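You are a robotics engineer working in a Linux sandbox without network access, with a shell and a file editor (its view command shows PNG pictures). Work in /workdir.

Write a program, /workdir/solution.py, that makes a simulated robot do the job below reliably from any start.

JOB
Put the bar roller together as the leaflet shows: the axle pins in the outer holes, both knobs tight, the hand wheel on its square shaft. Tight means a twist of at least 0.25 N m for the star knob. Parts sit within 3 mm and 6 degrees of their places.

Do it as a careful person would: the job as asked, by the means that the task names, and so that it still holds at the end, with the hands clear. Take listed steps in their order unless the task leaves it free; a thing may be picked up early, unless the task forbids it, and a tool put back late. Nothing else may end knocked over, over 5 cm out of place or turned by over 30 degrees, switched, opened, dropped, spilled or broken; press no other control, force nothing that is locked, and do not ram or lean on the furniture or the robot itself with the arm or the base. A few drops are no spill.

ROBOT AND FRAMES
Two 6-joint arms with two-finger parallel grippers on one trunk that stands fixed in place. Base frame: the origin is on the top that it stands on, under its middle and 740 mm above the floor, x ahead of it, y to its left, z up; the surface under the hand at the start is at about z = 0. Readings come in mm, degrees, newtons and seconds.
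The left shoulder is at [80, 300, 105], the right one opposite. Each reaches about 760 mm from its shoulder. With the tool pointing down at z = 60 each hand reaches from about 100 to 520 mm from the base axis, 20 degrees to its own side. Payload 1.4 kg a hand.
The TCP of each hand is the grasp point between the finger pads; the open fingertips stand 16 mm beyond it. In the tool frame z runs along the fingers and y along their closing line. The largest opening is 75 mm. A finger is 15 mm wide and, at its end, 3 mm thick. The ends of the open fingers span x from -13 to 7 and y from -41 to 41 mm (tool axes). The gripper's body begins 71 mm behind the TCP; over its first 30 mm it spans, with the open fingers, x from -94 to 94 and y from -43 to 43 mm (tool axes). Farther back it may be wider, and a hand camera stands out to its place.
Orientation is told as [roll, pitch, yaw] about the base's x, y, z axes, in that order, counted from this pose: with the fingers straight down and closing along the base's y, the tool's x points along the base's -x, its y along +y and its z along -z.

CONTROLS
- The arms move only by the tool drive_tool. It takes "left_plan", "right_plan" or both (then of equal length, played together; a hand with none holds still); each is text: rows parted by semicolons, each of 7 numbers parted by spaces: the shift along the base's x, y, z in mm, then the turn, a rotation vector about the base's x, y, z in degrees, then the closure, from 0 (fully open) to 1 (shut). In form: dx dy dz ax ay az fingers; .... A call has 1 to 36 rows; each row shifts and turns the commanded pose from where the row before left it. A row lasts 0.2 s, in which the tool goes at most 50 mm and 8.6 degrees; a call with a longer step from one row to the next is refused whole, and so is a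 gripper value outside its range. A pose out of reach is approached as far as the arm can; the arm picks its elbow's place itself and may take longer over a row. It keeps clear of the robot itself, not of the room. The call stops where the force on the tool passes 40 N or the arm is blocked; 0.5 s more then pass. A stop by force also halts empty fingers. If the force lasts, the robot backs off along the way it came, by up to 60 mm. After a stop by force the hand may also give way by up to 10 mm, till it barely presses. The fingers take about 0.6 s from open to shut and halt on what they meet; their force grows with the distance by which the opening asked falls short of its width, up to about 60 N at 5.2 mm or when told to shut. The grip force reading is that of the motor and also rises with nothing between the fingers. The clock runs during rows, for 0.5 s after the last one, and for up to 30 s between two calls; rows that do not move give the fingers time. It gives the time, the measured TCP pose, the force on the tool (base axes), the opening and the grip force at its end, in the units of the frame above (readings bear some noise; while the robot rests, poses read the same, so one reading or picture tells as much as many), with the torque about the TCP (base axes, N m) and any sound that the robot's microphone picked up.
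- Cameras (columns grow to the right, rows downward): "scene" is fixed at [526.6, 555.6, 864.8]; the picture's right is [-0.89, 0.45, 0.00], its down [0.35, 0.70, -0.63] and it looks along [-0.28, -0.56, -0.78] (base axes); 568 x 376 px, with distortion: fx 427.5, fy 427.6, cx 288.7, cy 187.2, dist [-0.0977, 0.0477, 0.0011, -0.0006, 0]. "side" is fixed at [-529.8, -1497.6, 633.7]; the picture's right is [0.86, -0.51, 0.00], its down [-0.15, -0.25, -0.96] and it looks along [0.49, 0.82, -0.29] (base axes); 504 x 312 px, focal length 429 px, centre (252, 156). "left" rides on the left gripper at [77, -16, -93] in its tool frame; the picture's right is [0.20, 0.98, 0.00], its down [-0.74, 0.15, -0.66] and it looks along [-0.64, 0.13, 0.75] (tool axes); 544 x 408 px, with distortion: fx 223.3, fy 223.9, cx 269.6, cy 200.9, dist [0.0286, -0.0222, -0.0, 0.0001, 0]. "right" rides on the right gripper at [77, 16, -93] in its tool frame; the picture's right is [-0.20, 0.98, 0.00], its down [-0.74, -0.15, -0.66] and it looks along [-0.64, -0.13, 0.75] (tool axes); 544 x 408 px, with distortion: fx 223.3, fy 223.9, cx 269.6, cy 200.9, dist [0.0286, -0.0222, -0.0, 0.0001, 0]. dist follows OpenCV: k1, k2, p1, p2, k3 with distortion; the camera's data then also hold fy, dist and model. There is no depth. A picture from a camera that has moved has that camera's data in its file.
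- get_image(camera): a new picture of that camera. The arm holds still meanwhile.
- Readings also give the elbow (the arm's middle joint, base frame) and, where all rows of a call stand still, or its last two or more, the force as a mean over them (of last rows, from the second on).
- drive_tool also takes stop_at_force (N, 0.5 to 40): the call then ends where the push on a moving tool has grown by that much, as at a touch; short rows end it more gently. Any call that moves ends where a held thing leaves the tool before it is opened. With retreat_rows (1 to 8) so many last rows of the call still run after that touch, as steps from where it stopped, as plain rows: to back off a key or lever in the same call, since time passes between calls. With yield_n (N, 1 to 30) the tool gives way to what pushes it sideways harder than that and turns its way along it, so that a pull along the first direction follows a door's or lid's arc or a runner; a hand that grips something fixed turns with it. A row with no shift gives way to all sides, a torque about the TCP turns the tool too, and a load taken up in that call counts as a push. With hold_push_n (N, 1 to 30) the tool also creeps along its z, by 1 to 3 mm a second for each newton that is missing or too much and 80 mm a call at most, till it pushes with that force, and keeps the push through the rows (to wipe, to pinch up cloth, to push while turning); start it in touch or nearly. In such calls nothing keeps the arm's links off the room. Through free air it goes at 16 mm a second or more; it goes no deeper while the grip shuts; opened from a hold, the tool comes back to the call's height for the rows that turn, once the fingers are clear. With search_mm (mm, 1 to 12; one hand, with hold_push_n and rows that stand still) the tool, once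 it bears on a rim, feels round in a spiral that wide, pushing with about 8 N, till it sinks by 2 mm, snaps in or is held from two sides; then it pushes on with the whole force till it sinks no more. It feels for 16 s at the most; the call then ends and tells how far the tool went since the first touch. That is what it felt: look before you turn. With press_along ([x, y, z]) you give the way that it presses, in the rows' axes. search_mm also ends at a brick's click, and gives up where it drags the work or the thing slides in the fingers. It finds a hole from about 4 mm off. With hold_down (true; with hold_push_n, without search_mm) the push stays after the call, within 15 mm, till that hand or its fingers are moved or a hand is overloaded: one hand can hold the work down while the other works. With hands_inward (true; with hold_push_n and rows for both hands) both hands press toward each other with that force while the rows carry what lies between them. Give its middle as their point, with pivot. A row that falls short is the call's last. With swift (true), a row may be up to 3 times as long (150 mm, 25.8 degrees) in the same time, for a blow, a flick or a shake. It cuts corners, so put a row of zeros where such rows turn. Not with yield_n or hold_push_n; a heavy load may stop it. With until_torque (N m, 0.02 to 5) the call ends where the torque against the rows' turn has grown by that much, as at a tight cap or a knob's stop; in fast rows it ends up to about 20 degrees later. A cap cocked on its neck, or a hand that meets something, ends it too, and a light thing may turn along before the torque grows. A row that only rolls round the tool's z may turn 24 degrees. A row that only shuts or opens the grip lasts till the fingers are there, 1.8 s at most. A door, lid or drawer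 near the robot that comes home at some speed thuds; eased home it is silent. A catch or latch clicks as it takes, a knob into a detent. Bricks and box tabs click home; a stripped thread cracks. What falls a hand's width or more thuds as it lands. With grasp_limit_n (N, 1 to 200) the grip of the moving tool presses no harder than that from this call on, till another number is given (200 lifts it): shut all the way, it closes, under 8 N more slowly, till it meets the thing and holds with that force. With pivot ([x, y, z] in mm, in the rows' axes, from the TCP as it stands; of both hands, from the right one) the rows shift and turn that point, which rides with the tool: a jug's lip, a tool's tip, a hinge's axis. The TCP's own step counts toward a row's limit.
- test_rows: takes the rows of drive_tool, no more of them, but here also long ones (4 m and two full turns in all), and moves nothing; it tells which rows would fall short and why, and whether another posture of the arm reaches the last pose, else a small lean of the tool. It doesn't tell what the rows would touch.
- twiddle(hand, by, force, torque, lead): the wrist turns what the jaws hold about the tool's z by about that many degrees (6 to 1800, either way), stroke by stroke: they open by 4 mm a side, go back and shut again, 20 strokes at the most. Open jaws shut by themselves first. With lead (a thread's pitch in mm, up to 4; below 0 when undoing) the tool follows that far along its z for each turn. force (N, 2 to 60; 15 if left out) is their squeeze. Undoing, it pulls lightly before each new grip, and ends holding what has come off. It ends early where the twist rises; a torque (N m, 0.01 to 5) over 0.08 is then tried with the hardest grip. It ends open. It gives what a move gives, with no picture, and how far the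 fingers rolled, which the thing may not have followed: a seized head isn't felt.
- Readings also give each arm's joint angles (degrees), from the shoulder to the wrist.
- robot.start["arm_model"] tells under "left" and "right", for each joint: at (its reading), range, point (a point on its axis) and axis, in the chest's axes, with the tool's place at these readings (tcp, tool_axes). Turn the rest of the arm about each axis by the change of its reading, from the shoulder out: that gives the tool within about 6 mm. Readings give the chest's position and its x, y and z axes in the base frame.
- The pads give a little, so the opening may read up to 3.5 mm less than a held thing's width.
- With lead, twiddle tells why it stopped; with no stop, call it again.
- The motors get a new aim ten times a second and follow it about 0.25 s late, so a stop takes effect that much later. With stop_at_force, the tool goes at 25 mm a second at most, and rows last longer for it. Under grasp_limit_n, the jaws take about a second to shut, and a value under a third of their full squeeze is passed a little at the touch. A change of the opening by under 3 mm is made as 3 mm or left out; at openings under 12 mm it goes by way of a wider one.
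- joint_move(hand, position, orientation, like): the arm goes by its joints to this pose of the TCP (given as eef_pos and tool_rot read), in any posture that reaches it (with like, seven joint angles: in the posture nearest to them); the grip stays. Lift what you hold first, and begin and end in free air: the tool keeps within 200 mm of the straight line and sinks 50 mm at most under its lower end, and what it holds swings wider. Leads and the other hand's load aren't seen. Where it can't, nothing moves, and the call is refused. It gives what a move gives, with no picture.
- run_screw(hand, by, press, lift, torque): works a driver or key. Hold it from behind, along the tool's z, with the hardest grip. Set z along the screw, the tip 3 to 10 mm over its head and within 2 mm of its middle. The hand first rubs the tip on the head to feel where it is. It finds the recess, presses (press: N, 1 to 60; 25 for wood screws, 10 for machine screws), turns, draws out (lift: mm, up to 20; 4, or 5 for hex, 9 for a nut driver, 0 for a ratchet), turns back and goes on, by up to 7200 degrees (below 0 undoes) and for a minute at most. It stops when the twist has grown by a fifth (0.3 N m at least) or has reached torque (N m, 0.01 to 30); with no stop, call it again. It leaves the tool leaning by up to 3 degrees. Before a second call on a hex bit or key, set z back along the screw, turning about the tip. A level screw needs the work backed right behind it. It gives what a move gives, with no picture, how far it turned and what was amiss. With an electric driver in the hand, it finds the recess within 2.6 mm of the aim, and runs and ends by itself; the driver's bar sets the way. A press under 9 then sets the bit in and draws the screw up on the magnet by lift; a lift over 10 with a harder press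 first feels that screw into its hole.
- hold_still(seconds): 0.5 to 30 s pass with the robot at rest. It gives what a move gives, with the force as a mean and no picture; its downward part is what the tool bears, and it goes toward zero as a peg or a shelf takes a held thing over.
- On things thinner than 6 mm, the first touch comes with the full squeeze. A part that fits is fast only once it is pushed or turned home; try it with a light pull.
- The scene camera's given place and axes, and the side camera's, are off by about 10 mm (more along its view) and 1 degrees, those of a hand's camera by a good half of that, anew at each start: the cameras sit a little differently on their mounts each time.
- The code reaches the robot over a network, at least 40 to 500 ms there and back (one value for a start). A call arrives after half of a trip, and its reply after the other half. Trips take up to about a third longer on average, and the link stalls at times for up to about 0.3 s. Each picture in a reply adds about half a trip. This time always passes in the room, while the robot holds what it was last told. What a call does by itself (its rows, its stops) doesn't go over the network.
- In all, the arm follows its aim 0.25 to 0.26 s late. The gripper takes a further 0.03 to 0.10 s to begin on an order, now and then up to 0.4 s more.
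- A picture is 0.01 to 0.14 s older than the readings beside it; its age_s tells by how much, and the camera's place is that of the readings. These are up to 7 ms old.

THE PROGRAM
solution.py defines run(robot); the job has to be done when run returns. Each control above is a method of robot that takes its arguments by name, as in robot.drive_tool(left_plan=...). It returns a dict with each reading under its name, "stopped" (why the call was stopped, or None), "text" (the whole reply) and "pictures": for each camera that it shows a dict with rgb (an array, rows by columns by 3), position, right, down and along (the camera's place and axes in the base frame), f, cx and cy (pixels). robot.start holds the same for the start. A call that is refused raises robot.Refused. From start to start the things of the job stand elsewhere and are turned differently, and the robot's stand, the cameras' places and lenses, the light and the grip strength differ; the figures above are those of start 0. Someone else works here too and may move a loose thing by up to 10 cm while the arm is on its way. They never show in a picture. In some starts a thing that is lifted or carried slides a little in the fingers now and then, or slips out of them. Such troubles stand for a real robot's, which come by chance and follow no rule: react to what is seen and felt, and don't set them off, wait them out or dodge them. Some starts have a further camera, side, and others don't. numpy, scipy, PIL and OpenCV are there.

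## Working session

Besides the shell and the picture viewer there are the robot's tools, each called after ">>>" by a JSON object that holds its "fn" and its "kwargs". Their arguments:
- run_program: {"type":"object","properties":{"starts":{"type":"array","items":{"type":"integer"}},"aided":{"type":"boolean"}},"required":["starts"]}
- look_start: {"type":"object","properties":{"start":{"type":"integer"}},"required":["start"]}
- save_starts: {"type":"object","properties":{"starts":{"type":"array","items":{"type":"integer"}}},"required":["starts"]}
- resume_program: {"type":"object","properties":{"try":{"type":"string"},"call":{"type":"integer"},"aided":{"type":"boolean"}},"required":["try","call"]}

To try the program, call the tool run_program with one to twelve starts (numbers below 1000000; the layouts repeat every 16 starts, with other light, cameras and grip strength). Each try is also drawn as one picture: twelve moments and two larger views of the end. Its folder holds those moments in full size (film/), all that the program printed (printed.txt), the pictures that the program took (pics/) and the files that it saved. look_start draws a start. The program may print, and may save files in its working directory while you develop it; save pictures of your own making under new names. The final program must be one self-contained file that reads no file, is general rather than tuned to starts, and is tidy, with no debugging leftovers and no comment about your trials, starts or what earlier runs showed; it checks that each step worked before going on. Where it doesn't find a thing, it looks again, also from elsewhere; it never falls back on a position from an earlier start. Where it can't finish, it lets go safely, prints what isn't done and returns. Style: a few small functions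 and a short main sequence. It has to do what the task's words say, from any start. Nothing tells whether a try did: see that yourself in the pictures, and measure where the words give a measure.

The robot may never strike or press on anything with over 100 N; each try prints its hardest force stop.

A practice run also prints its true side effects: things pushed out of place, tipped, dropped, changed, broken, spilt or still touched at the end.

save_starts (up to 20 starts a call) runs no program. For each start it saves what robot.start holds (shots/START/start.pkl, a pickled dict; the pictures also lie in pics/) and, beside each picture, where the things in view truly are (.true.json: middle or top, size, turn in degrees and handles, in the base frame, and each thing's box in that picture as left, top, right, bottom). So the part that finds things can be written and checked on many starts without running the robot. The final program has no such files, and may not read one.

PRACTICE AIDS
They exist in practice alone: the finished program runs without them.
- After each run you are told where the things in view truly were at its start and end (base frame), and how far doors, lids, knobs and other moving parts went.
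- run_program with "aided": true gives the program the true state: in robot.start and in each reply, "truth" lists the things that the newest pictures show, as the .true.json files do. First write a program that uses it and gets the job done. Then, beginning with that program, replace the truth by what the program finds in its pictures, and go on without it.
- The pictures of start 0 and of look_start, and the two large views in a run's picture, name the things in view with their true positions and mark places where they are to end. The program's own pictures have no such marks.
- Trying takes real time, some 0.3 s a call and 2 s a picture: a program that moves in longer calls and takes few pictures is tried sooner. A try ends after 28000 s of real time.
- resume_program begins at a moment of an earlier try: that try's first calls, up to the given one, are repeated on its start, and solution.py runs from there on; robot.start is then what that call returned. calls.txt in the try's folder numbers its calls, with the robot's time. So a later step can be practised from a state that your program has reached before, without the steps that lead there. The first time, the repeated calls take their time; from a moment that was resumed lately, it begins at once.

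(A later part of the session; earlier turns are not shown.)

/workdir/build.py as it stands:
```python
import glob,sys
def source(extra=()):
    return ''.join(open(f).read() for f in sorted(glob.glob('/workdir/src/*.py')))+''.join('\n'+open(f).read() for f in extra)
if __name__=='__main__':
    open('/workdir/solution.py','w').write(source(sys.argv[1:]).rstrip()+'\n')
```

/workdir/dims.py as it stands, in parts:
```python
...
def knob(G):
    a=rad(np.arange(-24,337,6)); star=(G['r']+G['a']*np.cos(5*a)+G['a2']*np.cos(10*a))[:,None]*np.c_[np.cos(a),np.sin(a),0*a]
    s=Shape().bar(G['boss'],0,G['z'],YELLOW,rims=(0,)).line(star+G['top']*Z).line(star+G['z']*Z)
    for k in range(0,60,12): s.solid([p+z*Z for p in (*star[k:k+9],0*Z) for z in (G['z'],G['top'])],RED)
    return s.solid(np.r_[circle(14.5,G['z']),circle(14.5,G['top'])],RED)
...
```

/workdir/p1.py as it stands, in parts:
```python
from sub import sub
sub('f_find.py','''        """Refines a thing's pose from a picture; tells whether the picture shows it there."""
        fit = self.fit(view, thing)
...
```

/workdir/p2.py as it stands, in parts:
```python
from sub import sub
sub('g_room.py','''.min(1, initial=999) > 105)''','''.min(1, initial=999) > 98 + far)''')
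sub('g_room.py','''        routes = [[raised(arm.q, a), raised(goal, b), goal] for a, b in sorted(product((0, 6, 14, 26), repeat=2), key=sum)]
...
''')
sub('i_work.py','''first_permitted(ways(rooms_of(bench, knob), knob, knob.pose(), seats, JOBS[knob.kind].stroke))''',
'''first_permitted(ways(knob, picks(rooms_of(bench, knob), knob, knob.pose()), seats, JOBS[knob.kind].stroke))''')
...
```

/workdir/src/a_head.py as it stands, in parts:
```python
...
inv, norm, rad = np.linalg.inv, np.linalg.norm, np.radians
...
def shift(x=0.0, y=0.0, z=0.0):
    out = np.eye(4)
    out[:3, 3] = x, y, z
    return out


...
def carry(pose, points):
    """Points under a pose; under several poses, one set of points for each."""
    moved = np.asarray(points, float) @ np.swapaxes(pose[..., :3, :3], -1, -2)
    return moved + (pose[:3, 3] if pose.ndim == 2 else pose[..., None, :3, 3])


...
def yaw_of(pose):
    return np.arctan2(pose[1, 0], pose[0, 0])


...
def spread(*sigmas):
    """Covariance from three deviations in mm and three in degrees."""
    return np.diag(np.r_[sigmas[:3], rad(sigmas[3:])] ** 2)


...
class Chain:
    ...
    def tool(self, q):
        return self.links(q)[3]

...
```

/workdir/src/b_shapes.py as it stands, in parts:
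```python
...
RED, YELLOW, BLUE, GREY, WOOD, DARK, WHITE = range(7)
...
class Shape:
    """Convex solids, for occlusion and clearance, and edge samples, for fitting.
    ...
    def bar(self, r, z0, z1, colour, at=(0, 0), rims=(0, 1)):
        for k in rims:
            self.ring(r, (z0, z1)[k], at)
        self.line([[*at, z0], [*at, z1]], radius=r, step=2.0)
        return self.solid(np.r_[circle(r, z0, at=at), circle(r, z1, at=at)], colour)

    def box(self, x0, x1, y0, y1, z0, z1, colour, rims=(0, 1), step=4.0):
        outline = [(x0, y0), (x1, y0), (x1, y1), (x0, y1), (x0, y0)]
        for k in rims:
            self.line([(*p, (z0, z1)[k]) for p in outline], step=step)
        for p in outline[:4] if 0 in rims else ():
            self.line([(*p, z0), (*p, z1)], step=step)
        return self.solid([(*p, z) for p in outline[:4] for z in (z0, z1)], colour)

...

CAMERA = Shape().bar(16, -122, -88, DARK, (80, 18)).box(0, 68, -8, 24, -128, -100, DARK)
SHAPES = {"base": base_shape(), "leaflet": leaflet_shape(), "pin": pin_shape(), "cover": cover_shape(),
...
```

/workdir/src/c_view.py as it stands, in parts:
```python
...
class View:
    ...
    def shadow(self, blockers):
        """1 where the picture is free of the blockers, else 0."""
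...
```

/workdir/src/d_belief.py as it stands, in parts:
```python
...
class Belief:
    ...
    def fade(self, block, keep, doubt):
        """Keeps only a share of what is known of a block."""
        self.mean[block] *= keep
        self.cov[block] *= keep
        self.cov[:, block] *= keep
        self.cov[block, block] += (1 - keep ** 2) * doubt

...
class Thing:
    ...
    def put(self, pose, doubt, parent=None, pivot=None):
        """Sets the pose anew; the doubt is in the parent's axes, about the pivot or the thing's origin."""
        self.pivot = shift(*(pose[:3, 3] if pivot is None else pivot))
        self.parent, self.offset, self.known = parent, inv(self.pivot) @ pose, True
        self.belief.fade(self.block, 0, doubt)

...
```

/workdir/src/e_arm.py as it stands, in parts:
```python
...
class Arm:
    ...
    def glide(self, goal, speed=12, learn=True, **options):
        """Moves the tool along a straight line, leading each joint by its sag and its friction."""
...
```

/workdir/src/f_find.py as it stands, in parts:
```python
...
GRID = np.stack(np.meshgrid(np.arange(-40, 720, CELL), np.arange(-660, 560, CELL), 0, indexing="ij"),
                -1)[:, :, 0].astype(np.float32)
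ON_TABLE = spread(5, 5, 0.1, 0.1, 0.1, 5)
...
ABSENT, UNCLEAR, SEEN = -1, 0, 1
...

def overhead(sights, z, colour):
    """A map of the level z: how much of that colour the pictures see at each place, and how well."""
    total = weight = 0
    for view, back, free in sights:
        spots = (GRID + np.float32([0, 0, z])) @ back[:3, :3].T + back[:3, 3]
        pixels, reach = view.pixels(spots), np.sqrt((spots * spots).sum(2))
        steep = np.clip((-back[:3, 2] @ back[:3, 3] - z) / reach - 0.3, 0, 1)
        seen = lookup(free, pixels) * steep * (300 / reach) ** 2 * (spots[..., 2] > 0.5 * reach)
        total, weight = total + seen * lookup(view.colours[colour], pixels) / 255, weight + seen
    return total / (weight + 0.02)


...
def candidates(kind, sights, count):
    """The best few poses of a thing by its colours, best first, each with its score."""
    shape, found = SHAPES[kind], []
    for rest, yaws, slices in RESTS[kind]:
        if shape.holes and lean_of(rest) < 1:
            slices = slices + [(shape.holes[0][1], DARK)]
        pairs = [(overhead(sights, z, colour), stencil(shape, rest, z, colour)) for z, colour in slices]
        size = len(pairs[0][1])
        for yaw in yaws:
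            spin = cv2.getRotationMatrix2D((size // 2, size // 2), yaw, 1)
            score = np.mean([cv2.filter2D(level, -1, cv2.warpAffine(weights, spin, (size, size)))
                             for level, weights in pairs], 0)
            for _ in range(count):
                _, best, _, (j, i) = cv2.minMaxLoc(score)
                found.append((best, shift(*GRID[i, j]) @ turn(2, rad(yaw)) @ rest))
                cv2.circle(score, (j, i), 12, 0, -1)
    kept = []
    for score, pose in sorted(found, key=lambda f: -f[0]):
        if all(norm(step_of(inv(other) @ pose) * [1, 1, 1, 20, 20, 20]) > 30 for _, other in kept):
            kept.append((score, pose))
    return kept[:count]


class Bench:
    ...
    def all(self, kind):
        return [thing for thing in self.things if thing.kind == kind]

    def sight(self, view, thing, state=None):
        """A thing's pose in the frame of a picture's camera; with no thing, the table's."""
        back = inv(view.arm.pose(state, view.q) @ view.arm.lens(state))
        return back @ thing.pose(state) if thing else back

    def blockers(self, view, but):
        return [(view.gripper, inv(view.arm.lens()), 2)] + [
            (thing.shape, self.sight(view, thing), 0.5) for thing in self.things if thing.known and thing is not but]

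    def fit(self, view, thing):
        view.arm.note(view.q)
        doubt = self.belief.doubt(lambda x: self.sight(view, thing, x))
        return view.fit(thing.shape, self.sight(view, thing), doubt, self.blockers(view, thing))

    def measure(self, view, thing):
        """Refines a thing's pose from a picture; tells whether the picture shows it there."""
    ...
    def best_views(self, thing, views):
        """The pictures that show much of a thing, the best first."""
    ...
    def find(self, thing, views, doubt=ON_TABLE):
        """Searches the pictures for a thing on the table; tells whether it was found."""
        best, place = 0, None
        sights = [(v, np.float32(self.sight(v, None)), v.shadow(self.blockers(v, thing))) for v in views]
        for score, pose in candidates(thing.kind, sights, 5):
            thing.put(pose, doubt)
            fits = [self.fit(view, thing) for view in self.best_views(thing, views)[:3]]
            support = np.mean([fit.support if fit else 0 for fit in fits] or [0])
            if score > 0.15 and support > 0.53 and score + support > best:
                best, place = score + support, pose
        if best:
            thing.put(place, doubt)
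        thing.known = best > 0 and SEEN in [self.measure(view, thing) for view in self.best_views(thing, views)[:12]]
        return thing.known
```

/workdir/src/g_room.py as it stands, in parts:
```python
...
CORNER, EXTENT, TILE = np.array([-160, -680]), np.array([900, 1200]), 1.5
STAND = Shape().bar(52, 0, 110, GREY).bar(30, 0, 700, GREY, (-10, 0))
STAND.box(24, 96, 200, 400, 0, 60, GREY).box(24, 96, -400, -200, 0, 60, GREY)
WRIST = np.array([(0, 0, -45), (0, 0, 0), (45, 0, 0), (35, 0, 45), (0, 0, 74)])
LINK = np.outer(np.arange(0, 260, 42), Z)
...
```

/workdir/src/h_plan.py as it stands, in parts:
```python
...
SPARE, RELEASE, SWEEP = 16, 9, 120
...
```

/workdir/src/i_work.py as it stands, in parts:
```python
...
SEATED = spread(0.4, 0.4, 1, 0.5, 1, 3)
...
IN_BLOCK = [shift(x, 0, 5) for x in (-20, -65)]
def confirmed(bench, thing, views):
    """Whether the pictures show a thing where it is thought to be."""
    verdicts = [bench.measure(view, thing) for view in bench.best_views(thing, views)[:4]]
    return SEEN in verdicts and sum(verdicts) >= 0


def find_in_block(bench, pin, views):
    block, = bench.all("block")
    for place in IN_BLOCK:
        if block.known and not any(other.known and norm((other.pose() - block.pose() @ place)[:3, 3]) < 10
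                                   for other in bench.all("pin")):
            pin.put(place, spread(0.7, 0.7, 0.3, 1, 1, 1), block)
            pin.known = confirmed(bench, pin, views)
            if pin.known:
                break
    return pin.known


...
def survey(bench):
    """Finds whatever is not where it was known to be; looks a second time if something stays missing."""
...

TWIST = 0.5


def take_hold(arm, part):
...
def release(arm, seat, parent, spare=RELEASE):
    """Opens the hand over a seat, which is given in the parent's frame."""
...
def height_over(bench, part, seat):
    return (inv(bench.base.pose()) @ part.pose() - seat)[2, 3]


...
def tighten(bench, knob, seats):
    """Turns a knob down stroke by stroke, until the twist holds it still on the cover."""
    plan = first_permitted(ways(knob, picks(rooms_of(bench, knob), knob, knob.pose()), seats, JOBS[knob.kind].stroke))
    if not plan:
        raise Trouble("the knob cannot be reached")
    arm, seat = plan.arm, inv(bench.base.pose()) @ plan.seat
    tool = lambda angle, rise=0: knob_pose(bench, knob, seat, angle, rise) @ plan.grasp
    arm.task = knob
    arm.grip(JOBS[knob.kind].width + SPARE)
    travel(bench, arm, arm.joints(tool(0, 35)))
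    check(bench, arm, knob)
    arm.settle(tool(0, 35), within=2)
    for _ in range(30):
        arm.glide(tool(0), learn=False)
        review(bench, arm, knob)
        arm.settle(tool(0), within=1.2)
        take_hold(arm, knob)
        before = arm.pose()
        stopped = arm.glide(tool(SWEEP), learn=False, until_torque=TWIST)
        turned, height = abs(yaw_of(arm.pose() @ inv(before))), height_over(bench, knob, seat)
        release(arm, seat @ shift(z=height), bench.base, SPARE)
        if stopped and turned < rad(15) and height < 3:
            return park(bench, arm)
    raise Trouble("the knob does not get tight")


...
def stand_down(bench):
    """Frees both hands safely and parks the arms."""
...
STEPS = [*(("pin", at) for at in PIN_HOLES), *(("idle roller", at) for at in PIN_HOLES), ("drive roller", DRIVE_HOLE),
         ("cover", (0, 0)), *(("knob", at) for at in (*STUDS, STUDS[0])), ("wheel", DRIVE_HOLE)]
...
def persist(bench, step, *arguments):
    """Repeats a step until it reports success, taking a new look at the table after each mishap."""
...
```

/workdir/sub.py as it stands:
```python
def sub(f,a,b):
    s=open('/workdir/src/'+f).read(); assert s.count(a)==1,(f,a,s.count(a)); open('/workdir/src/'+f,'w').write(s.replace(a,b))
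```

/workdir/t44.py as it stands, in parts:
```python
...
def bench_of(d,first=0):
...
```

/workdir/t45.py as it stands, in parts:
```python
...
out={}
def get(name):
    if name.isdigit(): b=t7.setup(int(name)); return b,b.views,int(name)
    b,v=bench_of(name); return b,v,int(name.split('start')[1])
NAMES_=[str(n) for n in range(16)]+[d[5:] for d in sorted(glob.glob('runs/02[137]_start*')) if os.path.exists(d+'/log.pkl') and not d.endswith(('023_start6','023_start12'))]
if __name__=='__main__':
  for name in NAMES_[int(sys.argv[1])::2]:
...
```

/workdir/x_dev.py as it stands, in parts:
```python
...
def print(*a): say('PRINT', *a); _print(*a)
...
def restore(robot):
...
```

View /workdir/v/m.png

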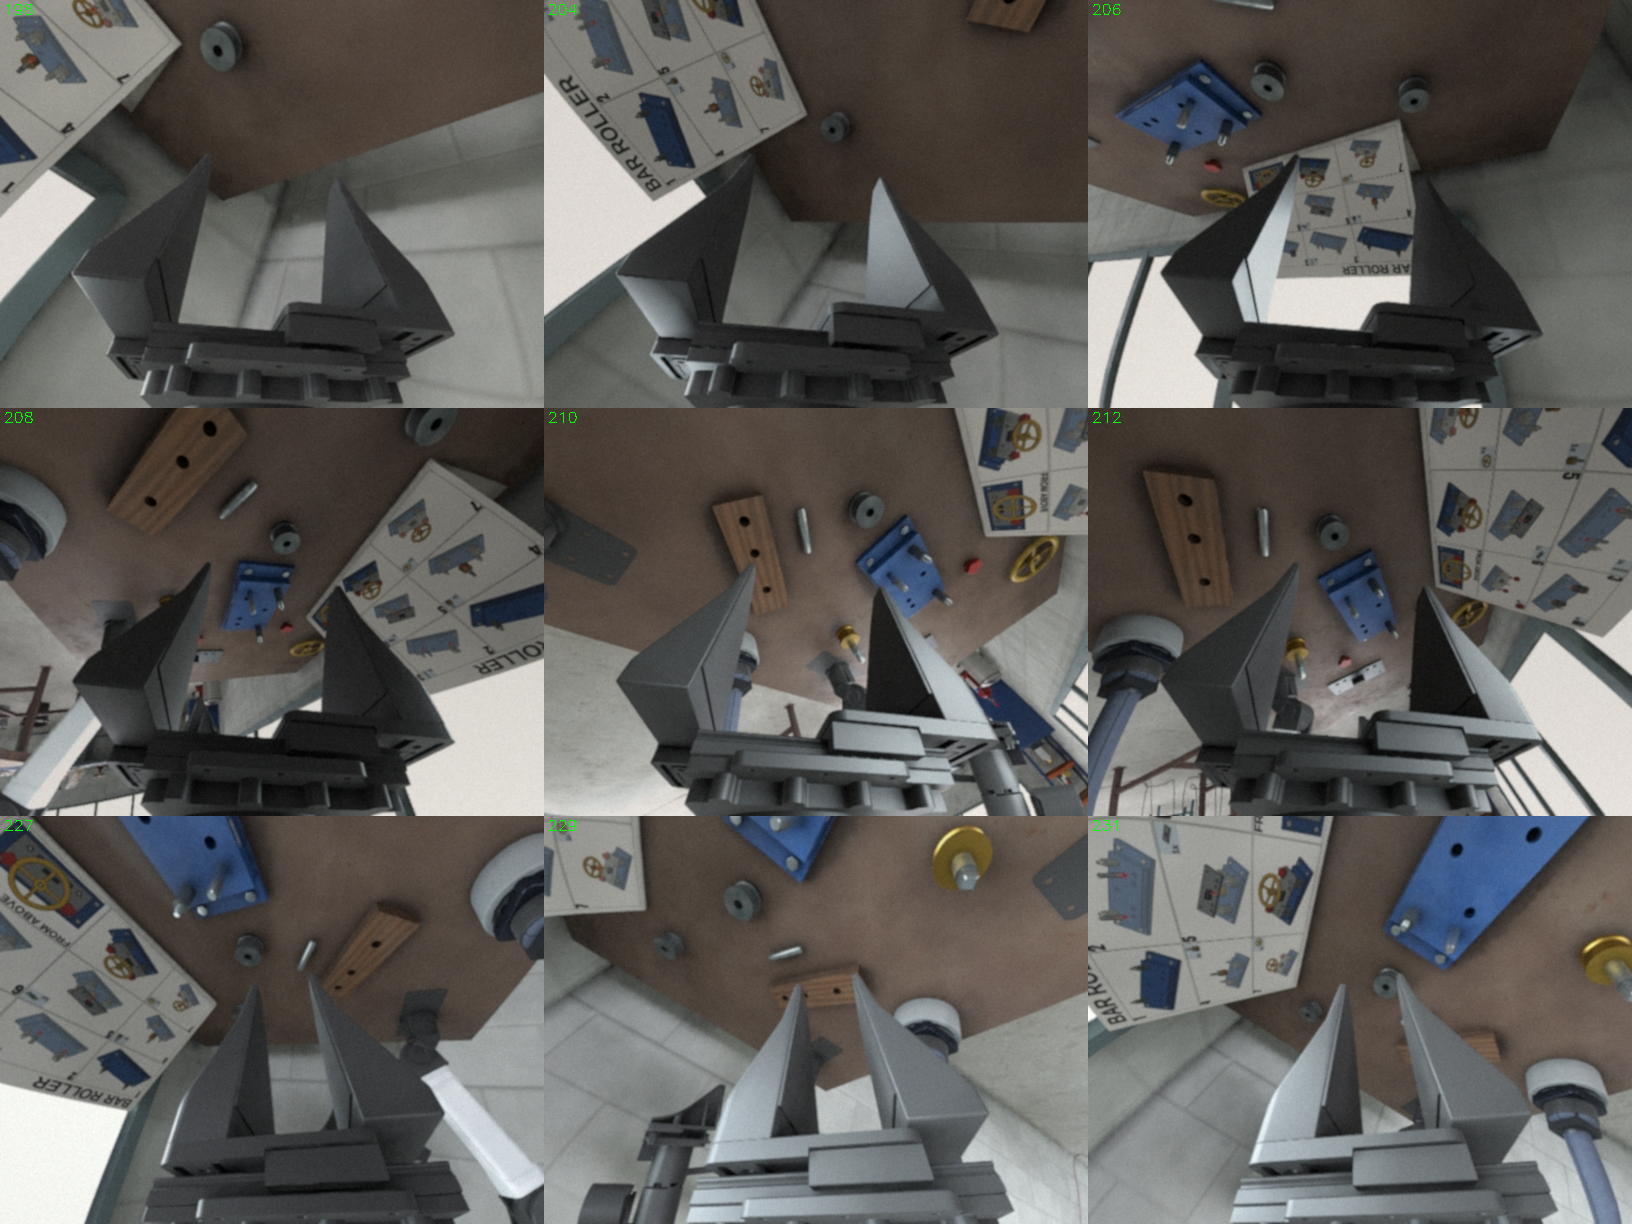

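```bash
cd /workdir && cat > t51.py <<'EOF'
from t45 import *
def sup(b,t,views,n=4): 
    return [(round(f.support,2),round(f.surprise,1)) if f else None for f in [b.fit(v,t) for v in b.best_views(t,views)[:n]]]
def one(name,b,views):
    b.find(b.base,views,spread(20,20,.3,.1,.1,5)); blk=b.all('block')[0]; b.find(b.things[1],views); b.find(blk,views); pin=b.all('pin')[0]; out=[]
    for x in (-20,-65,45,10):
        pin.put(shift(x,0,5),spread(0.7,0.7,0.3,1,1,1),blk); s=sup(b,pin,views); out.append('%d: %.2f'%(x,np.mean([a[0] for a in s if a]))+str([a[0] for a in s if a]).replace('np.float64','').replace('(','').replace(')',''))
    print(name,*out,flush=True); pin.known=False
if __name__=='__main__':
  if sys.argv[1]=='a':
    for first in (100,148,195,237,280):
        b,views=bench_of('028_start31',first); one(first,b,views)
        for t in b.things[2:10]:
            if not t.known: b.find(t,views)
        pin=b.all('pin')[0]
        for extra in (0,1):
          sights=[(v,np.float32(b.sight(v,None)),v.shadow(b.blockers(v,pin)+extra*[(STAND,b.sight(v,None),0)])) for v in views]
          for s,p in candidates('pin',sights,8):
            pin.put(p,ON_TABLE); print('   ',extra,'%.2f'%s,carry(p,34*Z)[:2].round(),np.array([a for a in sup(b,pin,views) if a]).ravel())
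  else:
    for name in NAMES_[::2]:
        b,views,n=get(name); one(name,b,views)
EOF
(python3 t51.py a > o1 2>&1 &) ; python3 t51.py b > o2 2>&1; sleep 30; cat o2; head -52 o1
```

```text
0 -20: 0.59[0.62, 0.57, 0.65, 0.54] -65: 0.70[0.79, 0.64, 0.85, 0.53] 45: 0.37[0.38, 0.33, 0.51, 0.25] 10: 0.18[0.23, 0.15, 0.22, 0.11]
2 -20: 0.62[0.41, 0.75, 0.62, 0.71] -65: 0.69[0.68, 0.75, 0.7, 0.64] 45: 0.53[0.4, 0.5, 0.37, 0.83] 10: 0.27[0.32, 0.24, 0.2, 0.33]
4 -20: 0.78[0.8, 0.81, 0.79, 0.71] -65: 0.70[0.6, 0.72, 0.73, 0.75] 45: 0.28[0.39, 0.31, 0.26, 0.17] 10: 0.28[0.37, 0.3, 0.12, 0.35]
6 -20: 0.68[0.73, 0.72, 0.84, 0.41] -65: 0.76[0.56, 0.9, 0.8, 0.79] 45: 0.46[0.47, 0.25, 0.81, 0.32] 10: 0.21[0.25, 0.2, 0.19, 0.22]
8 -20: 0.76[0.8, 0.73, 0.75, 0.77] -65: 0.60[0.6, 0.52, 0.59, 0.69] 45: 0.27[0.25, 0.27, 0.14, 0.4] 10: 0.21[0.13, 0.16, 0.09, 0.45]
10 -20: 0.71[0.61, 0.76, 0.71, 0.76] -65: 0.75[0.8, 0.88, 0.81, 0.52] 45: 0.48[0.43, 0.46, 0.26, 0.77] 10: 0.21[0.06, 0.18, 0.14, 0.47]
12 -20: 0.70[0.73, 0.54, 0.87, 0.65] -65: 0.58[0.52, 0.8, 0.52, 0.49] 45: 0.61[0.74, 0.61, 0.44, 0.67] 10: 0.12[0.15, 0.06, 0.06, 0.2]
14 -20: 0.72[0.54, 0.89, 0.65, 0.79] -65: 0.50[0.39, 0.56, 0.65, 0.4] 45: 0.39[0.68, 0.41, 0.35, 0.13] 10: 0.12[0.09, 0.15, 0.12, 0.12]
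021_start1 -20: 0.74[0.78, 0.65, 0.79, 0.72] -65: 0.77[0.76, 0.73, 0.83, 0.77] 45: 0.31[0.39, 0.29, 0.29, 0.28] 10: 0.26[0.36, 0.24, 0.12, 0.3]
021_start5 -20: 0.65[0.83, 0.63, 0.57, 0.57] -65: 0.64[0.77, 0.62, 0.47, 0.71] 45: 0.41[0.34, 0.3, 0.66, 0.32] 10: 0.25[0.28, 0.14, 0.38, 0.19]
023_start0 -20: 0.61[0.51, 0.56, 0.7, 0.66] -65: 0.73[0.74, 0.71, 0.77, 0.71] 45: 0.36[0.36, 0.31, 0.53, 0.25] 10: 0.17[0.19, 0.14, 0.19, 0.14]
023_start10 -20: 0.74[0.65, 0.74, 0.78, 0.81] -65: 0.80[0.79, 0.91, 0.64, 0.87] 45: 0.49[0.5, 0.44, 0.26, 0.78] 10: 0.16[0.04, 0.16, 0.16, 0.29]
023_start2 -20: 0.68[0.53, 0.81, 0.58, 0.78] -65: 0.71[0.67, 0.83, 0.61, 0.72] 45: 0.51[0.38, 0.53, 0.31, 0.83] 10: 0.29[0.34, 0.26, 0.3, 0.26]
023_start4 -20: 0.76[0.77, 0.77, 0.79, 0.72] -65: 0.71[0.7, 0.86, 0.65, 0.65] 45: 0.27[0.32, 0.33, 0.2, 0.24] 10: 0.31[0.38, 0.3, 0.13, 0.43]
023_start8 -20: 0.73[0.76, 0.74, 0.76, 0.66] -65: 0.65[0.63, 0.7, 0.64, 0.64] 45: 0.26[0.27, 0.21, 0.15, 0.39] 10: 0.22[0.15, 0.16, 0.1, 0.48]
027_start20 -20: 0.69[0.72, 0.68, 0.71, 0.66] -65: 0.62[0.46, 0.78, 0.68, 0.58] 45: 0.28[0.26, 0.28, 0.22, 0.35] 10: 0.32[0.31, 0.38, 0.13, 0.46]
027_start24 -20: 0.83[0.87, 0.79, 0.92, 0.73] -65: 0.68[0.61, 0.88, 0.62, 0.6] 45: 0.27[0.31, 0.25, 0.15, 0.36] 10: 0.21[0.19, 0.13, 0.1, 0.43]
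027_start30 -20: 0.48[0.47, 0.29, 0.74, 0.41] -65: 0.56[0.53, 0.69, 0.52, 0.5] 45: 0.50[0.71, 0.43, 0.56, 0.3] 10: 0.20[0.09, 0.13, 0.2, 0.39]
100 -20: 0.26[0.31, 0.27, 0.24, 0.21] -65: 0.47[0.49, 0.47, 0.22, 0.7] 45: 0.29[0.32, 0.35, 0.35, 0.12] 10: 0.21[0.37, 0.21, 0.19, 0.06]
    0 0.93 [258.  60.] [0.5  1.1  0.46 1.   0.42 1.5  0.51 1.3 ]
    0 0.57 [ 60. 210.] [0.45 0.7  0.55 1.   0.58 1.5  0.45 0.9 ]
    0 0.54 [ 60. 212.] [0.43 1.3  0.49 1.5  0.48 1.9  0.39 1.2 ]
    0 0.52 [  62. -205.] [0.52 0.2  0.52 1.2  0.42 0.6  0.41 0.8 ]
    0 0.50 [  90. -232.] [0.45 0.4  0.54 2.4  0.4  1.6  0.43 0.5 ]
    0 0.49 [  62. -208.] [0.44 1.8  0.48 1.6  0.32 1.8  0.38 1.4 ]
    0 0.49 [ 85. 362.] [0.45 0.5  0.42 0.3  0.47 3.   0.39 1.  ]
    0 0.48 [ 85. 238.] [0.43 0.3  0.42 0.9  0.47 0.7  0.39 1.  ]
    1 0.93 [258.  60.] [0.49 1.1  0.46 1.   0.41 1.5  0.5  1.2 ]
    1 0.52 [ -35. -422.] [0.75 2.3  0.28 3.1 ]
    1 0.46 [240.  35.] [0.43 4.9  0.41 4.8  0.48 5.7  0.46 6.5 ]
    1 0.45 [275.  85.] [0.5  5.6  0.47 5.9  0.5  5.7  0.41 4.  ]
    1 0.42 [110. 442.] [0.51 1.4  0.49 4.   0.46 2.2  0.45 0.9 ]
    1 0.41 [142. 442.] [0.36 2.3  0.68 0.5  0.36 0.8  0.18 2.  ]
    1 0.39 [310. 445.] [0.37 1.8  0.39 1.2  0.31 2.   0.34 1.2 ]
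    1 0.39 [718. 222.] [0.4  3.3  0.52 1.1  0.41 1.5  0.24 1.4 ]
148 -20: 0.39[0.23, 0.38, 0.21, 0.74] -65: 0.51[0.33, 0.58, 0.33, 0.78] 45: 0.26[0.18, 0.23, 0.28, 0.33] 10: 0.26[0.22, 0.39, 0.2, 0.22]
    0 0.92 [258.  60.] [0.49 1.1  0.35 0.3  0.44 0.8  0.5  1.  ]
    0 0.55 [ 62. 212.] [0.42 0.6  0.57 1.7  0.52 1.6 ]
    0 0.52 [ 60. 212.] [0.41 1.4  0.49 1.8  0.45 1.8 ]
    0 0.50 [  60. -208.] [0.49 1.9  0.53 1.6  0.51 0.9  0.38 0.6 ]
    0 0.49 [ 88. 238.] [0.49 0.4  0.52 0.4  0.43 0.7  0.57 0.3 ]
    0 0.49 [ 85. 362.] [0.44 0.5  0.45 0.7  0.33 3.2 ]
    0 0.49 [  88. -232.] [0.43 0.4  0.59 2.5  0.52 2.5  0.45 0.4 ]
    0 0.47 [  60. -208.] [0.44 1.7  0.48 1.7  0.47 1.9  0.35 1.4 ]
    1 0.92 [258.  60.] [0.49 1.1  0.4  1.   0.44 0.8  0.5  1.  ]
    1 0.46 [240.  35.] [0.4  4.8  0.49 4.9  0.49 5.9  0.48 5.6 ]
    1 0.45 [275.  85.] [0.5  5.7  0.46 5.3  0.5  5.6  0.45 4.4 ]
    1 0.45 [105. 442.] [0.35 1.9  0.34 2.1  0.43 1.5  0.47 3.3 ]
    1 0.40 [272. 445.] [0.35 0.2  0.37 1.3  0.42 2.9  0.54 0.8 ]
    1 0.40 [102. 442.] [0.35 1.9  0.39 2.4  0.38 1.5  0.43 3.8 ]
    1 0.40 [240. 445.] [0.38 1.3  0.37 0.4  0.39 1.4  0.42 1.1 ]
    1 0.40 [138. 442.] [0.4  0.6  0.36 2.8  0.34 1.3  0.42 1.  ]
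195 -20: 0.25[0.25, 0.24, 0.28, 0.24] -65: 0.28[0.26, 0.41, 0.25, 0.19] 45: 0.33[0.29, 0.42, 0.34, 0.26] 10: 0.33[0.23, 0.31, 0.26, 0.51]
    0 0.90 [255.  60.] [0.47 1.4  0.42 1.5  0.43 0.6  0.53 0.9 ]
    0 0.54 [ 60. 210.] [0.46 0.9  0.55 1.1  0.59 1.4 ]
    0 0.52 [ 60. 212.] [0.41 1.5  0.49 1.5  0.51 1.8 ]
    0 0.50 [  88. -232.] [0.47 0.6  0.58 0.7  0.46 0.6  0.37 2.1 ]
    0 0.49 [  60. -208.] [0.45 1.   0.53 1.8  0.54 1.5  0.47 0.5 ]
    0 0.48 [-40.  85.] [0.29 2.6 ]
    0 0.47 [ 85. 362.] [0.47 0.5  0.4  0.5  0.43 2.1  0.6  1.5 ]
    0 0.47 [ 60. 390.] [0.47 0.6  0.31 3.1  0.47 3.7  0.48 3.2 ]
    1 0.92 [258.  60.] [0.47 1.1  0.42 1.4  0.53 1.1  0.43 0.9 ]
    1 0.46 [240.  35.] [0.39 4.3  0.49 5.2  0.47 6.2  0.53 5.9 ]
    1 0.44 [272.  88.] [0.46 6.1  0.52 5.9  0.52 5.8  0.47 4.5 ]
    1 0.42 [718. 332.] [0.38 2.   0.46 3.5  0.48 3.5  0.36 3.1 ]
    1 0.42 [718. 242.] [0.41 1.8  0.42 1.2  0.27 1.6  0.49 1.4 ]
    1 0.40 [165. 442.] [0.35 0.7  0.4  0.5  0.39 0.5  0.53 0.5 ]
    1 0.40 [105. 442.] [0.34 2.2  0.35 0.5  0.43 3.6  0.53 1.8 ]
    1 0.40 [315. 445.] [0.35 3.9  0.37 0.7  0.34 0.8  0.41 1.3 ]
237 -20: 0.41[0.35, 0.3, 0.23, 0.78] -65: 0.47[0.41, 0.49, 0.77, 0.2] 45: 0.23[0.22, 0.25, 0.3, 0.13] 10: 0.23[0.25, 0.2, 0.41, 0.07]
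```

```bash
cd /workdir && python3 - <<'EOF'
from sub import sub
sub('f_find.py','''def overhead(sights, z, colour):
    """A map of the level z: how much of that colour the pictures see at each place, and how well."""
    total = weight = 0
    for view, back, free in sights:
        spots = (GRID + np.float32([0, 0, z])) @ back[:3, :3].T + back[:3, 3]
        pixels, reach = view.pixels(spots), np.sqrt((spots * spots).sum(2))
        steep = np.clip((-back[:3, 2] @ back[:3, 3] - z) / reach - 0.3, 0, 1)
''','''def tint(sights, places, colour):
    """How much of a colour (0 to 1) the pictures see at each of a grid of places; near, steep views count most."""
    total = weight = 0
    for view, back, free in sights:
        spots = np.float32(places) @ back[:3, :3].T + back[:3, 3]
        pixels, reach = view.pixels(spots), np.sqrt((spots * spots).sum(2))
        steep = np.clip(-spots @ back[:3, 2] / reach - 0.3, 0, 1)
''')
sub('f_find.py','[(overhead(sights, z, colour), stencil','[(tint(sights, GRID + z * Z, colour), stencil')
sub('f_find.py','''    def fit(self, view, thing):''','''    def sights(self, views, thing):
        """Each picture with the table's pose in it, and the part of it in which nothing else is known to be."""
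        tables = [self.sight(view, None) for view in views]
        return [(view, np.float32(table), view.shadow([(STAND, table, 0), *self.blockers(view, thing)]))
                for view, table in zip(views, tables)]

    def fit(self, view, thing):''')
sub('f_find.py','''        best, place = 0, None
        sights = [(v, np.float32(self.sight(v, None)), v.shadow(self.blockers(v, thing))) for v in views]
        for score, pose in candidates(thing.kind, sights, 5):
            thing.put(pose, doubt)
            fits = [self.fit(view, thing) for view in self.best_views(thing, views)[:3]]
            support = np.mean([fit.support if fit else 0 for fit in fits] or [0])
            if score > 0.15 and support > 0.53 and score + support > best:
                best, place = score + support, pose
        if best:
            thing.put(place, doubt)
        thing.known = best > 0 and SEEN in [self.measure(view, thing) for view in self.best_views(thing, views)[:12]]
        return thing.known
''','''        ranking = []
        for score, pose in candidates(thing.kind, self.sights(views, thing), 5):
            thing.put(pose, doubt)
            fits = [self.fit(view, thing) for view in self.best_views(thing, views)[:3]]
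            support = np.mean([fit.support if fit else 0 for fit in fits] or [0])
            ranking.append((score + 1.5 * support if score > 0.15 else 0, pose))
        merit, pose = max(ranking, key=lambda entry: entry[0])
        thing.put(pose, doubt)
        thing.known = merit > 1.25 and SEEN in [self.measure(view, thing) for view in self.best_views(thing, views)[:12]]
        return thing.known
''')
sub('g_room.py','''STAND = Shape().bar(52, 0, 110, GREY).bar(30, 0, 700, GREY, (-10, 0))
STAND.box(24, 96, 200, 400, 0, 60, GREY).box(24, 96, -400, -200, 0, 60, GREY)
''','')
sub('b_shapes.py','''CAMERA = Shape()''','''STAND = Shape().bar(52, 0, 110, GREY).bar(30, 0, 700, GREY, (-10, 0))
STAND.box(24, 96, 200, 400, 0, 60, GREY).box(24, 96, -400, -200, 0, 60, GREY)
CAMERA = Shape()''')
EOF
cat > t51.py <<'EOF'
from t45 import *
def one(name,b,views):
    b.find(b.base,views,spread(20,20,.3,.1,.1,5)); blk=b.all('block')[0]; b.find(b.things[1],views); b.find(blk,views); pin=b.all('pin')[0]; out=[]
    s=b.sights(views,pin)
    for x in (-20,-65,45,10):
        pin.put(shift(x,0,5),spread(0.7,0.7,0.3,1,1,1),blk)
        t=tint(s,carry(pin.pose(),np.outer(range(30,66,7),Z))[None],GREY)[0]; out.append('%d: %.2f'%(x,t.mean()))
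    print(name,*out,flush=True); pin.known=False
if sys.argv[1]=='a':
    for first in (100,148,195,237,280):
        b,views=bench_of('028_start31',first); one(first,b,views)
for name in NAMES_[sys.argv[1]=='a'::2]:
    b,views,n=get(name); one(name,b,views)
EOF
(python3 t51.py a > o1 2>&1 &) ; python3 t51.py b > o2 2>&1; sleep 60; paste o1 o2
```

```text
100 -20: 0.00 -65: 0.00 45: 0.00 10: 0.00	0 -20: 0.28 -65: 0.54 45: 0.00 10: 0.00
148 -20: 0.00 -65: 0.00 45: 0.00 10: 0.00	2 -20: 0.14 -65: 0.64 45: 0.00 10: 0.00
195 -20: 0.00 -65: 0.00 45: 0.00 10: 0.00	4 -20: 0.00 -65: 0.50 45: 0.01 10: 0.00
237 -20: 0.00 -65: 0.00 45: 0.00 10: 0.00	6 -20: 0.19 -65: 0.64 45: 0.00 10: 0.00
280 -20: 0.00 -65: 0.00 45: 0.00 10: 0.00	8 -20: 0.08 -65: 0.73 45: 0.00 10: 0.00
1 -20: 0.21 -65: 0.61 45: 0.00 10: 0.00	10 -20: 0.13 -65: 0.60 45: 0.00 10: 0.00
3 -20: 0.16 -65: 0.69 45: 0.00 10: 0.00	12 -20: 0.25 -65: 0.55 45: 0.00 10: 0.00
5 -20: 0.28 -65: 0.65 45: 0.00 10: 0.00	14 -20: 0.14 -65: 0.65 45: 0.00 10: 0.00
7 -20: 0.28 -65: 0.66 45: 0.03 10: 0.05	021_start1 -20: 0.20 -65: 0.61 45: 0.00 10: 0.00
9 -20: 0.31 -65: 0.75 45: 0.00 10: 0.00	021_start5 -20: 0.22 -65: 0.61 45: 0.00 10: 0.00
11 -20: 0.27 -65: 0.54 45: 0.00 10: 0.00	023_start0 -20: 0.36 -65: 0.63 45: 0.00 10: 0.00
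13 -20: 0.31 -65: 0.59 45: 0.00 10: 0.00	023_start10 -20: 0.14 -65: 0.61 45: 0.00 10: 0.00
15 -20: 0.50 -65: 0.51 45: 0.00 10: 0.00	023_start2 -20: 0.23 -65: 0.66 45: 0.00 10: 0.00
021_start13 -20: 0.45 -65: 0.57 45: 0.00 10: 0.00	023_start4 -20: 0.07 -65: 0.55 45: 0.02 10: 0.00
021_start8 -20: 0.00 -65: 0.70 45: 0.00 10: 0.00	023_start8 -20: 0.14 -65: 0.62 45: 0.00 10: 0.00
023_start1 -20: 0.20 -65: 0.62 45: 0.00 10: 0.00	027_start20 -20: 0.11 -65: 0.65 45: 0.00 10: 0.00
023_start11 -20: 0.27 -65: 0.55 45: 0.00 10: 0.00	027_start24 -20: 0.00 -65: 0.71 45: 0.00 10: 0.00
023_start3 -20: 0.15 -65: 0.66 45: 0.00 10: 0.00	027_start30 -20: 0.13 -65: 0.56 45: 0.00 10: 0.00
023_start7 -20: 0.28 -65: 0.59 45: 0.03 10: 0.04	
023_start9 -20: 0.47 -65: 0.75 45: 0.00 10: 0.00	
027_start22 -20: 0.13 -65: 0.60 45: 0.00 10: 0.00	
027_start28 -20: 0.13 -65: 0.63 45: 0.00 10: 0.00	
027_start31 -20: 0.46 -65: 0.61 45: 0.01 10: 0.00	
```

```bash
cd /workdir && sed -i 's/s=b.sights(views,pin)/s=b.sights(views,blk)/' t51.py && (python3 t51.py a > o1 2>&1 &) ; cd /workdir; python3 t51.py b > o2 2>&1; sleep 50; paste o1 o2
```

```text
100 -20: 0.00 -65: 0.00 45: 0.00 10: 0.00	0 -20: 0.60 -65: 0.64 45: 0.00 10: 0.03
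148 -20: 0.00 -65: 0.00 45: 0.00 10: 0.00	2 -20: 0.81 -65: 0.83 45: 0.00 10: 0.03
195 -20: 0.00 -65: 0.00 45: 0.00 10: 0.00	4 -20: 0.52 -65: 0.61 45: 0.00 10: 0.03
237 -20: 0.00 -65: 0.01 45: 0.00 10: 0.00	6 -20: 0.85 -65: 0.75 45: 0.00 10: 0.02
280 -20: 0.00 -65: 0.08 45: 0.00 10: 0.00	8 -20: 0.46 -65: 0.56 45: 0.00 10: 0.02
1 -20: 0.38 -65: 0.43 45: 0.00 10: 0.01	10 -20: 0.81 -65: 0.67 45: 0.00 10: 0.00
3 -20: 0.39 -65: 0.54 45: 0.02 10: 0.04	12 -20: 0.72 -65: 0.65 45: 0.00 10: 0.03
5 -20: 0.66 -65: 0.61 45: 0.00 10: 0.00	14 -20: 0.80 -65: 0.78 45: 0.00 10: 0.03
7 -20: 0.46 -65: 0.45 45: 0.01 10: 0.02	021_start1 -20: 0.43 -65: 0.49 45: 0.00 10: 0.02
9 -20: 0.89 -65: 0.96 45: 0.00 10: 0.00	021_start5 -20: 0.64 -65: 0.58 45: 0.00 10: 0.00
11 -20: 0.81 -65: 0.75 45: 0.00 10: 0.00	023_start0 -20: 0.62 -65: 0.62 45: 0.00 10: 0.03
13 -20: 0.45 -65: 0.51 45: 0.00 10: 0.03	023_start10 -20: 0.79 -65: 0.61 45: 0.00 10: 0.01
15 -20: 0.52 -65: 0.56 45: 0.00 10: 0.01	023_start2 -20: 0.81 -65: 0.82 45: 0.00 10: 0.03
021_start13 -20: 0.47 -65: 0.55 45: 0.00 10: 0.03	023_start4 -20: 0.50 -65: 0.59 45: 0.00 10: 0.03
021_start8 -20: 0.46 -65: 0.54 45: 0.00 10: 0.01	023_start8 -20: 0.45 -65: 0.53 45: 0.00 10: 0.02
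023_start1 -20: 0.45 -65: 0.48 45: 0.00 10: 0.01	027_start20 -20: 0.51 -65: 0.62 45: 0.00 10: 0.03
023_start11 -20: 0.81 -65: 0.75 45: 0.00 10: 0.00	027_start24 -20: 0.38 -65: 0.49 45: 0.00 10: 0.02
023_start3 -20: 0.41 -65: 0.54 45: 0.01 10: 0.04	027_start30 -20: 0.73 -65: 0.62 45: 0.00 10: 0.02
023_start7 -20: 0.46 -65: 0.44 45: 0.01 10: 0.02	
023_start9 -20: 0.89 -65: 0.95 45: 0.00 10: 0.00	
027_start22 -20: 0.79 -65: 0.63 45: 0.00 10: 0.04	
027_start28 -20: 0.78 -65: 0.65 45: 0.00 10: 0.02	
027_start31 -20: 0.65 -65: 0.67 45: 0.00 10: 0.00	
```

```bash
cd /workdir && python3 - <<'EOF'
from sub import sub
sub('i_work.py','''    block, = bench.all("block")
    for place in IN_BLOCK:
        if block.known and not any(other.known and norm((other.pose() - block.pose() @ place)[:3, 3]) < 10
                                   for other in bench.all("pin")):
            pin.put(place, spread(0.7, 0.7, 0.3, 1, 1, 1), block)
            pin.known = confirmed(bench, pin, views)
            if pin.known:
                break
    return pin.known
''','''    """Looks for steel above those holes of the block that are not known to hold the other pin."""
    block, = bench.all("block")
    for place in IN_BLOCK if block.known else ():
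        axis = carry(block.pose() @ place, np.outer(range(30, 66, 7), Z))
        taken = any(other.known and norm(other.pose()[:2, 3] - axis[0, :2]) < 10 for other in bench.all("pin"))
        if not taken and tint(bench.sights(views, block), axis[None], GREY).mean() > 0.2:
            pin.put(place, spread(0.7, 0.7, 0.3, 1, 1, 1), block)
            break
    return pin.known
''')
sub('i_work.py','''        take_hold(arm, knob)
        before = arm.pose()
        stopped = arm.glide(tool(SWEEP), learn=False, until_torque=TWIST)
        turned, height = abs(yaw_of(arm.pose() @ inv(before))), height_over(bench, knob, seat)
        release(arm, seat @ shift(z=height), bench.base, SPARE)
''','''        take_hold(arm, knob)
        before, height = arm.pose(), height_over(bench, knob, seat)
        stopped = arm.glide(tool(SWEEP), learn=False, until_torque=TWIST)
        turned = abs(yaw_of(arm.pose() @ inv(before)))
        release(arm, seat @ shift(z=max(height - LEAD * turned, 0)), bench.base, SPARE)
        bench.belief.fade(knob.block, 0, SEATED + spread(0, 0, 0, 0, 0, 15))
''')
sub('i_work.py','TWIST = 0.5\n','TWIST, LEAD = 0.5, 1.25 / (2 * np.pi)\n')
EOF
cat mk.sh; cat x_exp.py; ls runs/028_start31/ | head -30
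```

```text
#!/bin/bash
# mk.sh TRY CALL : builds solution.py with x_exp.py and the checkpoint embedded
cd /workdir; python3 -c "
import base64,zlib
open('x_ck.py','w').write('CK=(%s,%r)\n'%($2,base64.b64encode(zlib.compress(open('runs/$1/ck$2.pkl','rb').read()))))"
python3 build.py x_dev.py x_ck.py ${3:-x_exp.py}
def experiment(robot):
    b = restore(robot); arm = b.arms[1]; knob = min(b.all('knob'), key=lambda k: k.pose()[0, 3]); pose = knob.pose()
    _print(pose[:3, 3], np.degrees(b.belief.mean[arm.error]))
    def ok(tool):
        q = arm.joints(tool)
        if not np.isfinite(q).all(): return False
        rows = steps_along(arm.chain.tool(np.r_[np.linspace(arm.aim, q - rad([0, 10, 8, 0, 0, 0]), 6), [q]]))
        t = robot.test_rows(**arm.plan(rows))["text"]
        return "would fall short" not in t
    def boxgap(q, pts):
        upper, _, _, tool = arm.chain.links(q)
        high, low = carry(inv(upper) @ tool, pts), carry(tool, pts) - arm.chain.foot * [1, 1, 0]
        beyond = lambda p, start, end: norm(p - np.clip(p, start, end), axis=-1)
        a = beyond(high, (4, 0, 0), (4, 0, 264)) - np.interp(high[..., 2], (20, 60), (35, 21)); c = beyond(low, (-36, -100, 0), (36, 100, 60))
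        return round(a.min(), 1), pts[a.argmin()].round(), round(c.min(), 1), pts[c.argmin()].round()
    for op, tilt, hold, side in [(51, -25, 305, 0), (51, -20, 305, 0), (51, -30, 300, 0), (51, -25, 315, 0), (51, -25, 295, 0), (51, -35, 305, 0), (51, -15, 310, 0), (51, -25, 305, 8), (51, -25, 305, -8), (45, -25, 305, 0), (45, -30, 305, 0)]:
        arm.grip(op); g = pose @ turn(2, -yaw_of(pose)) @ turn(2, rad(-1.0)) @ grasps_of(knob, pose, tilt, [hold])[0] @ turn(0, rad(side))
        lo, hi = -16, 16
        for _ in range(4):
            mid = (lo + hi) / 2
            if ok(shift(mid) @ g): hi = mid
            else: lo = mid
        q = arm.joints(shift(hi) @ g)
        _print(op, tilt, hold, side, 'needs x', hi, np.degrees(q).round(), *boxgap(q, np.concatenate(hand_skin(arm, op))))
calls.txt
ck0.pkl
ck145.pkl
ck192.pkl
ck234.pkl
ck276.pkl
ck318.pkl
ck360.pkl
ck402.pkl
ck44.pkl
ck444.pkl
ck486.pkl
ck528.pkl
ck570.pkl
ck574.pkl
ck81.pkl
ck97.pkl
film
film.png
glides.pkl
log.pkl
log.txt
pics
printed.txt
solution.py
```

```bash
cd /workdir && cat > x_exp.py <<'EOF'
def experiment(robot):
    b = restore(robot)
    stand_down(b); survey(b)
    for step in STEPS[1:2]: persist(b, install, *step)
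EOF
./mk.sh 028_start31 97
```

```text
(no output)
```

>>> {"fn": "resume_program", "kwargs": {"try": "028_start31", "call": 97, "aided": true}}

```text
start 31: the program ran to its end; ended at 320 s after 151 calls; force stops 0; side effects: none; picture: runs/029_start31/film.png
truly, at the start (base frame, mm): axle pin middle [215.0, 136.0, 39.0], turned -124.0 degrees; idle roller middle [454.0, 205.0, 15.0], turned 126.0 degrees; axle pin middle [190.0, 98.0, 39.0], turned -124.0 degrees; idle roller middle [345.0, 15.0, 15.0], turned -144.0 degrees; drive roller middle [168.0, -177.0, 51.0], turned 124.0 degrees; cover plate middle [217.0, -495.0, 15.0], turned 175.0 degrees; hand wheel middle [616.0, -442.0, 14.0], turned -1.0 degrees; star knob middle [224.0, -346.0, 11.0], turned 18.0 degrees; star knob middle [471.0, -292.0, 11.0], turned -32.0 degrees; axle block middle [179.0, 82.0, 11.0], turned -124.0 degrees; leaflet middle [611.0, -39.0, 133.0], turned -89.0 degrees
truly, at the end (base frame, mm): axle pin middle [316.0, -246.0, 46.0], turned -169.0 degrees; idle roller middle [454.0, 205.0, 15.0], turned 126.0 degrees; axle pin middle [316.0, -114.0, 46.0], turned -162.0 degrees; idle roller middle [345.0, 15.0, 15.0], turned -144.0 degrees; drive roller middle [168.0, -177.0, 51.0], turned 124.0 degrees; cover plate middle [217.0, -495.0, 15.0], turned 175.0 degrees; hand wheel middle [616.0, -442.0, 14.0], turned -1.0 degrees; star knob middle [224.0, -346.0, 11.0], turned 18.0 degrees; star knob middle [471.0, -292.0, 11.0], turned -32.0 degrees; axle block middle [178.0, 81.0, 11.0], turned -124.0 degrees
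calls 248 sim 320 s cpu 35 s
```

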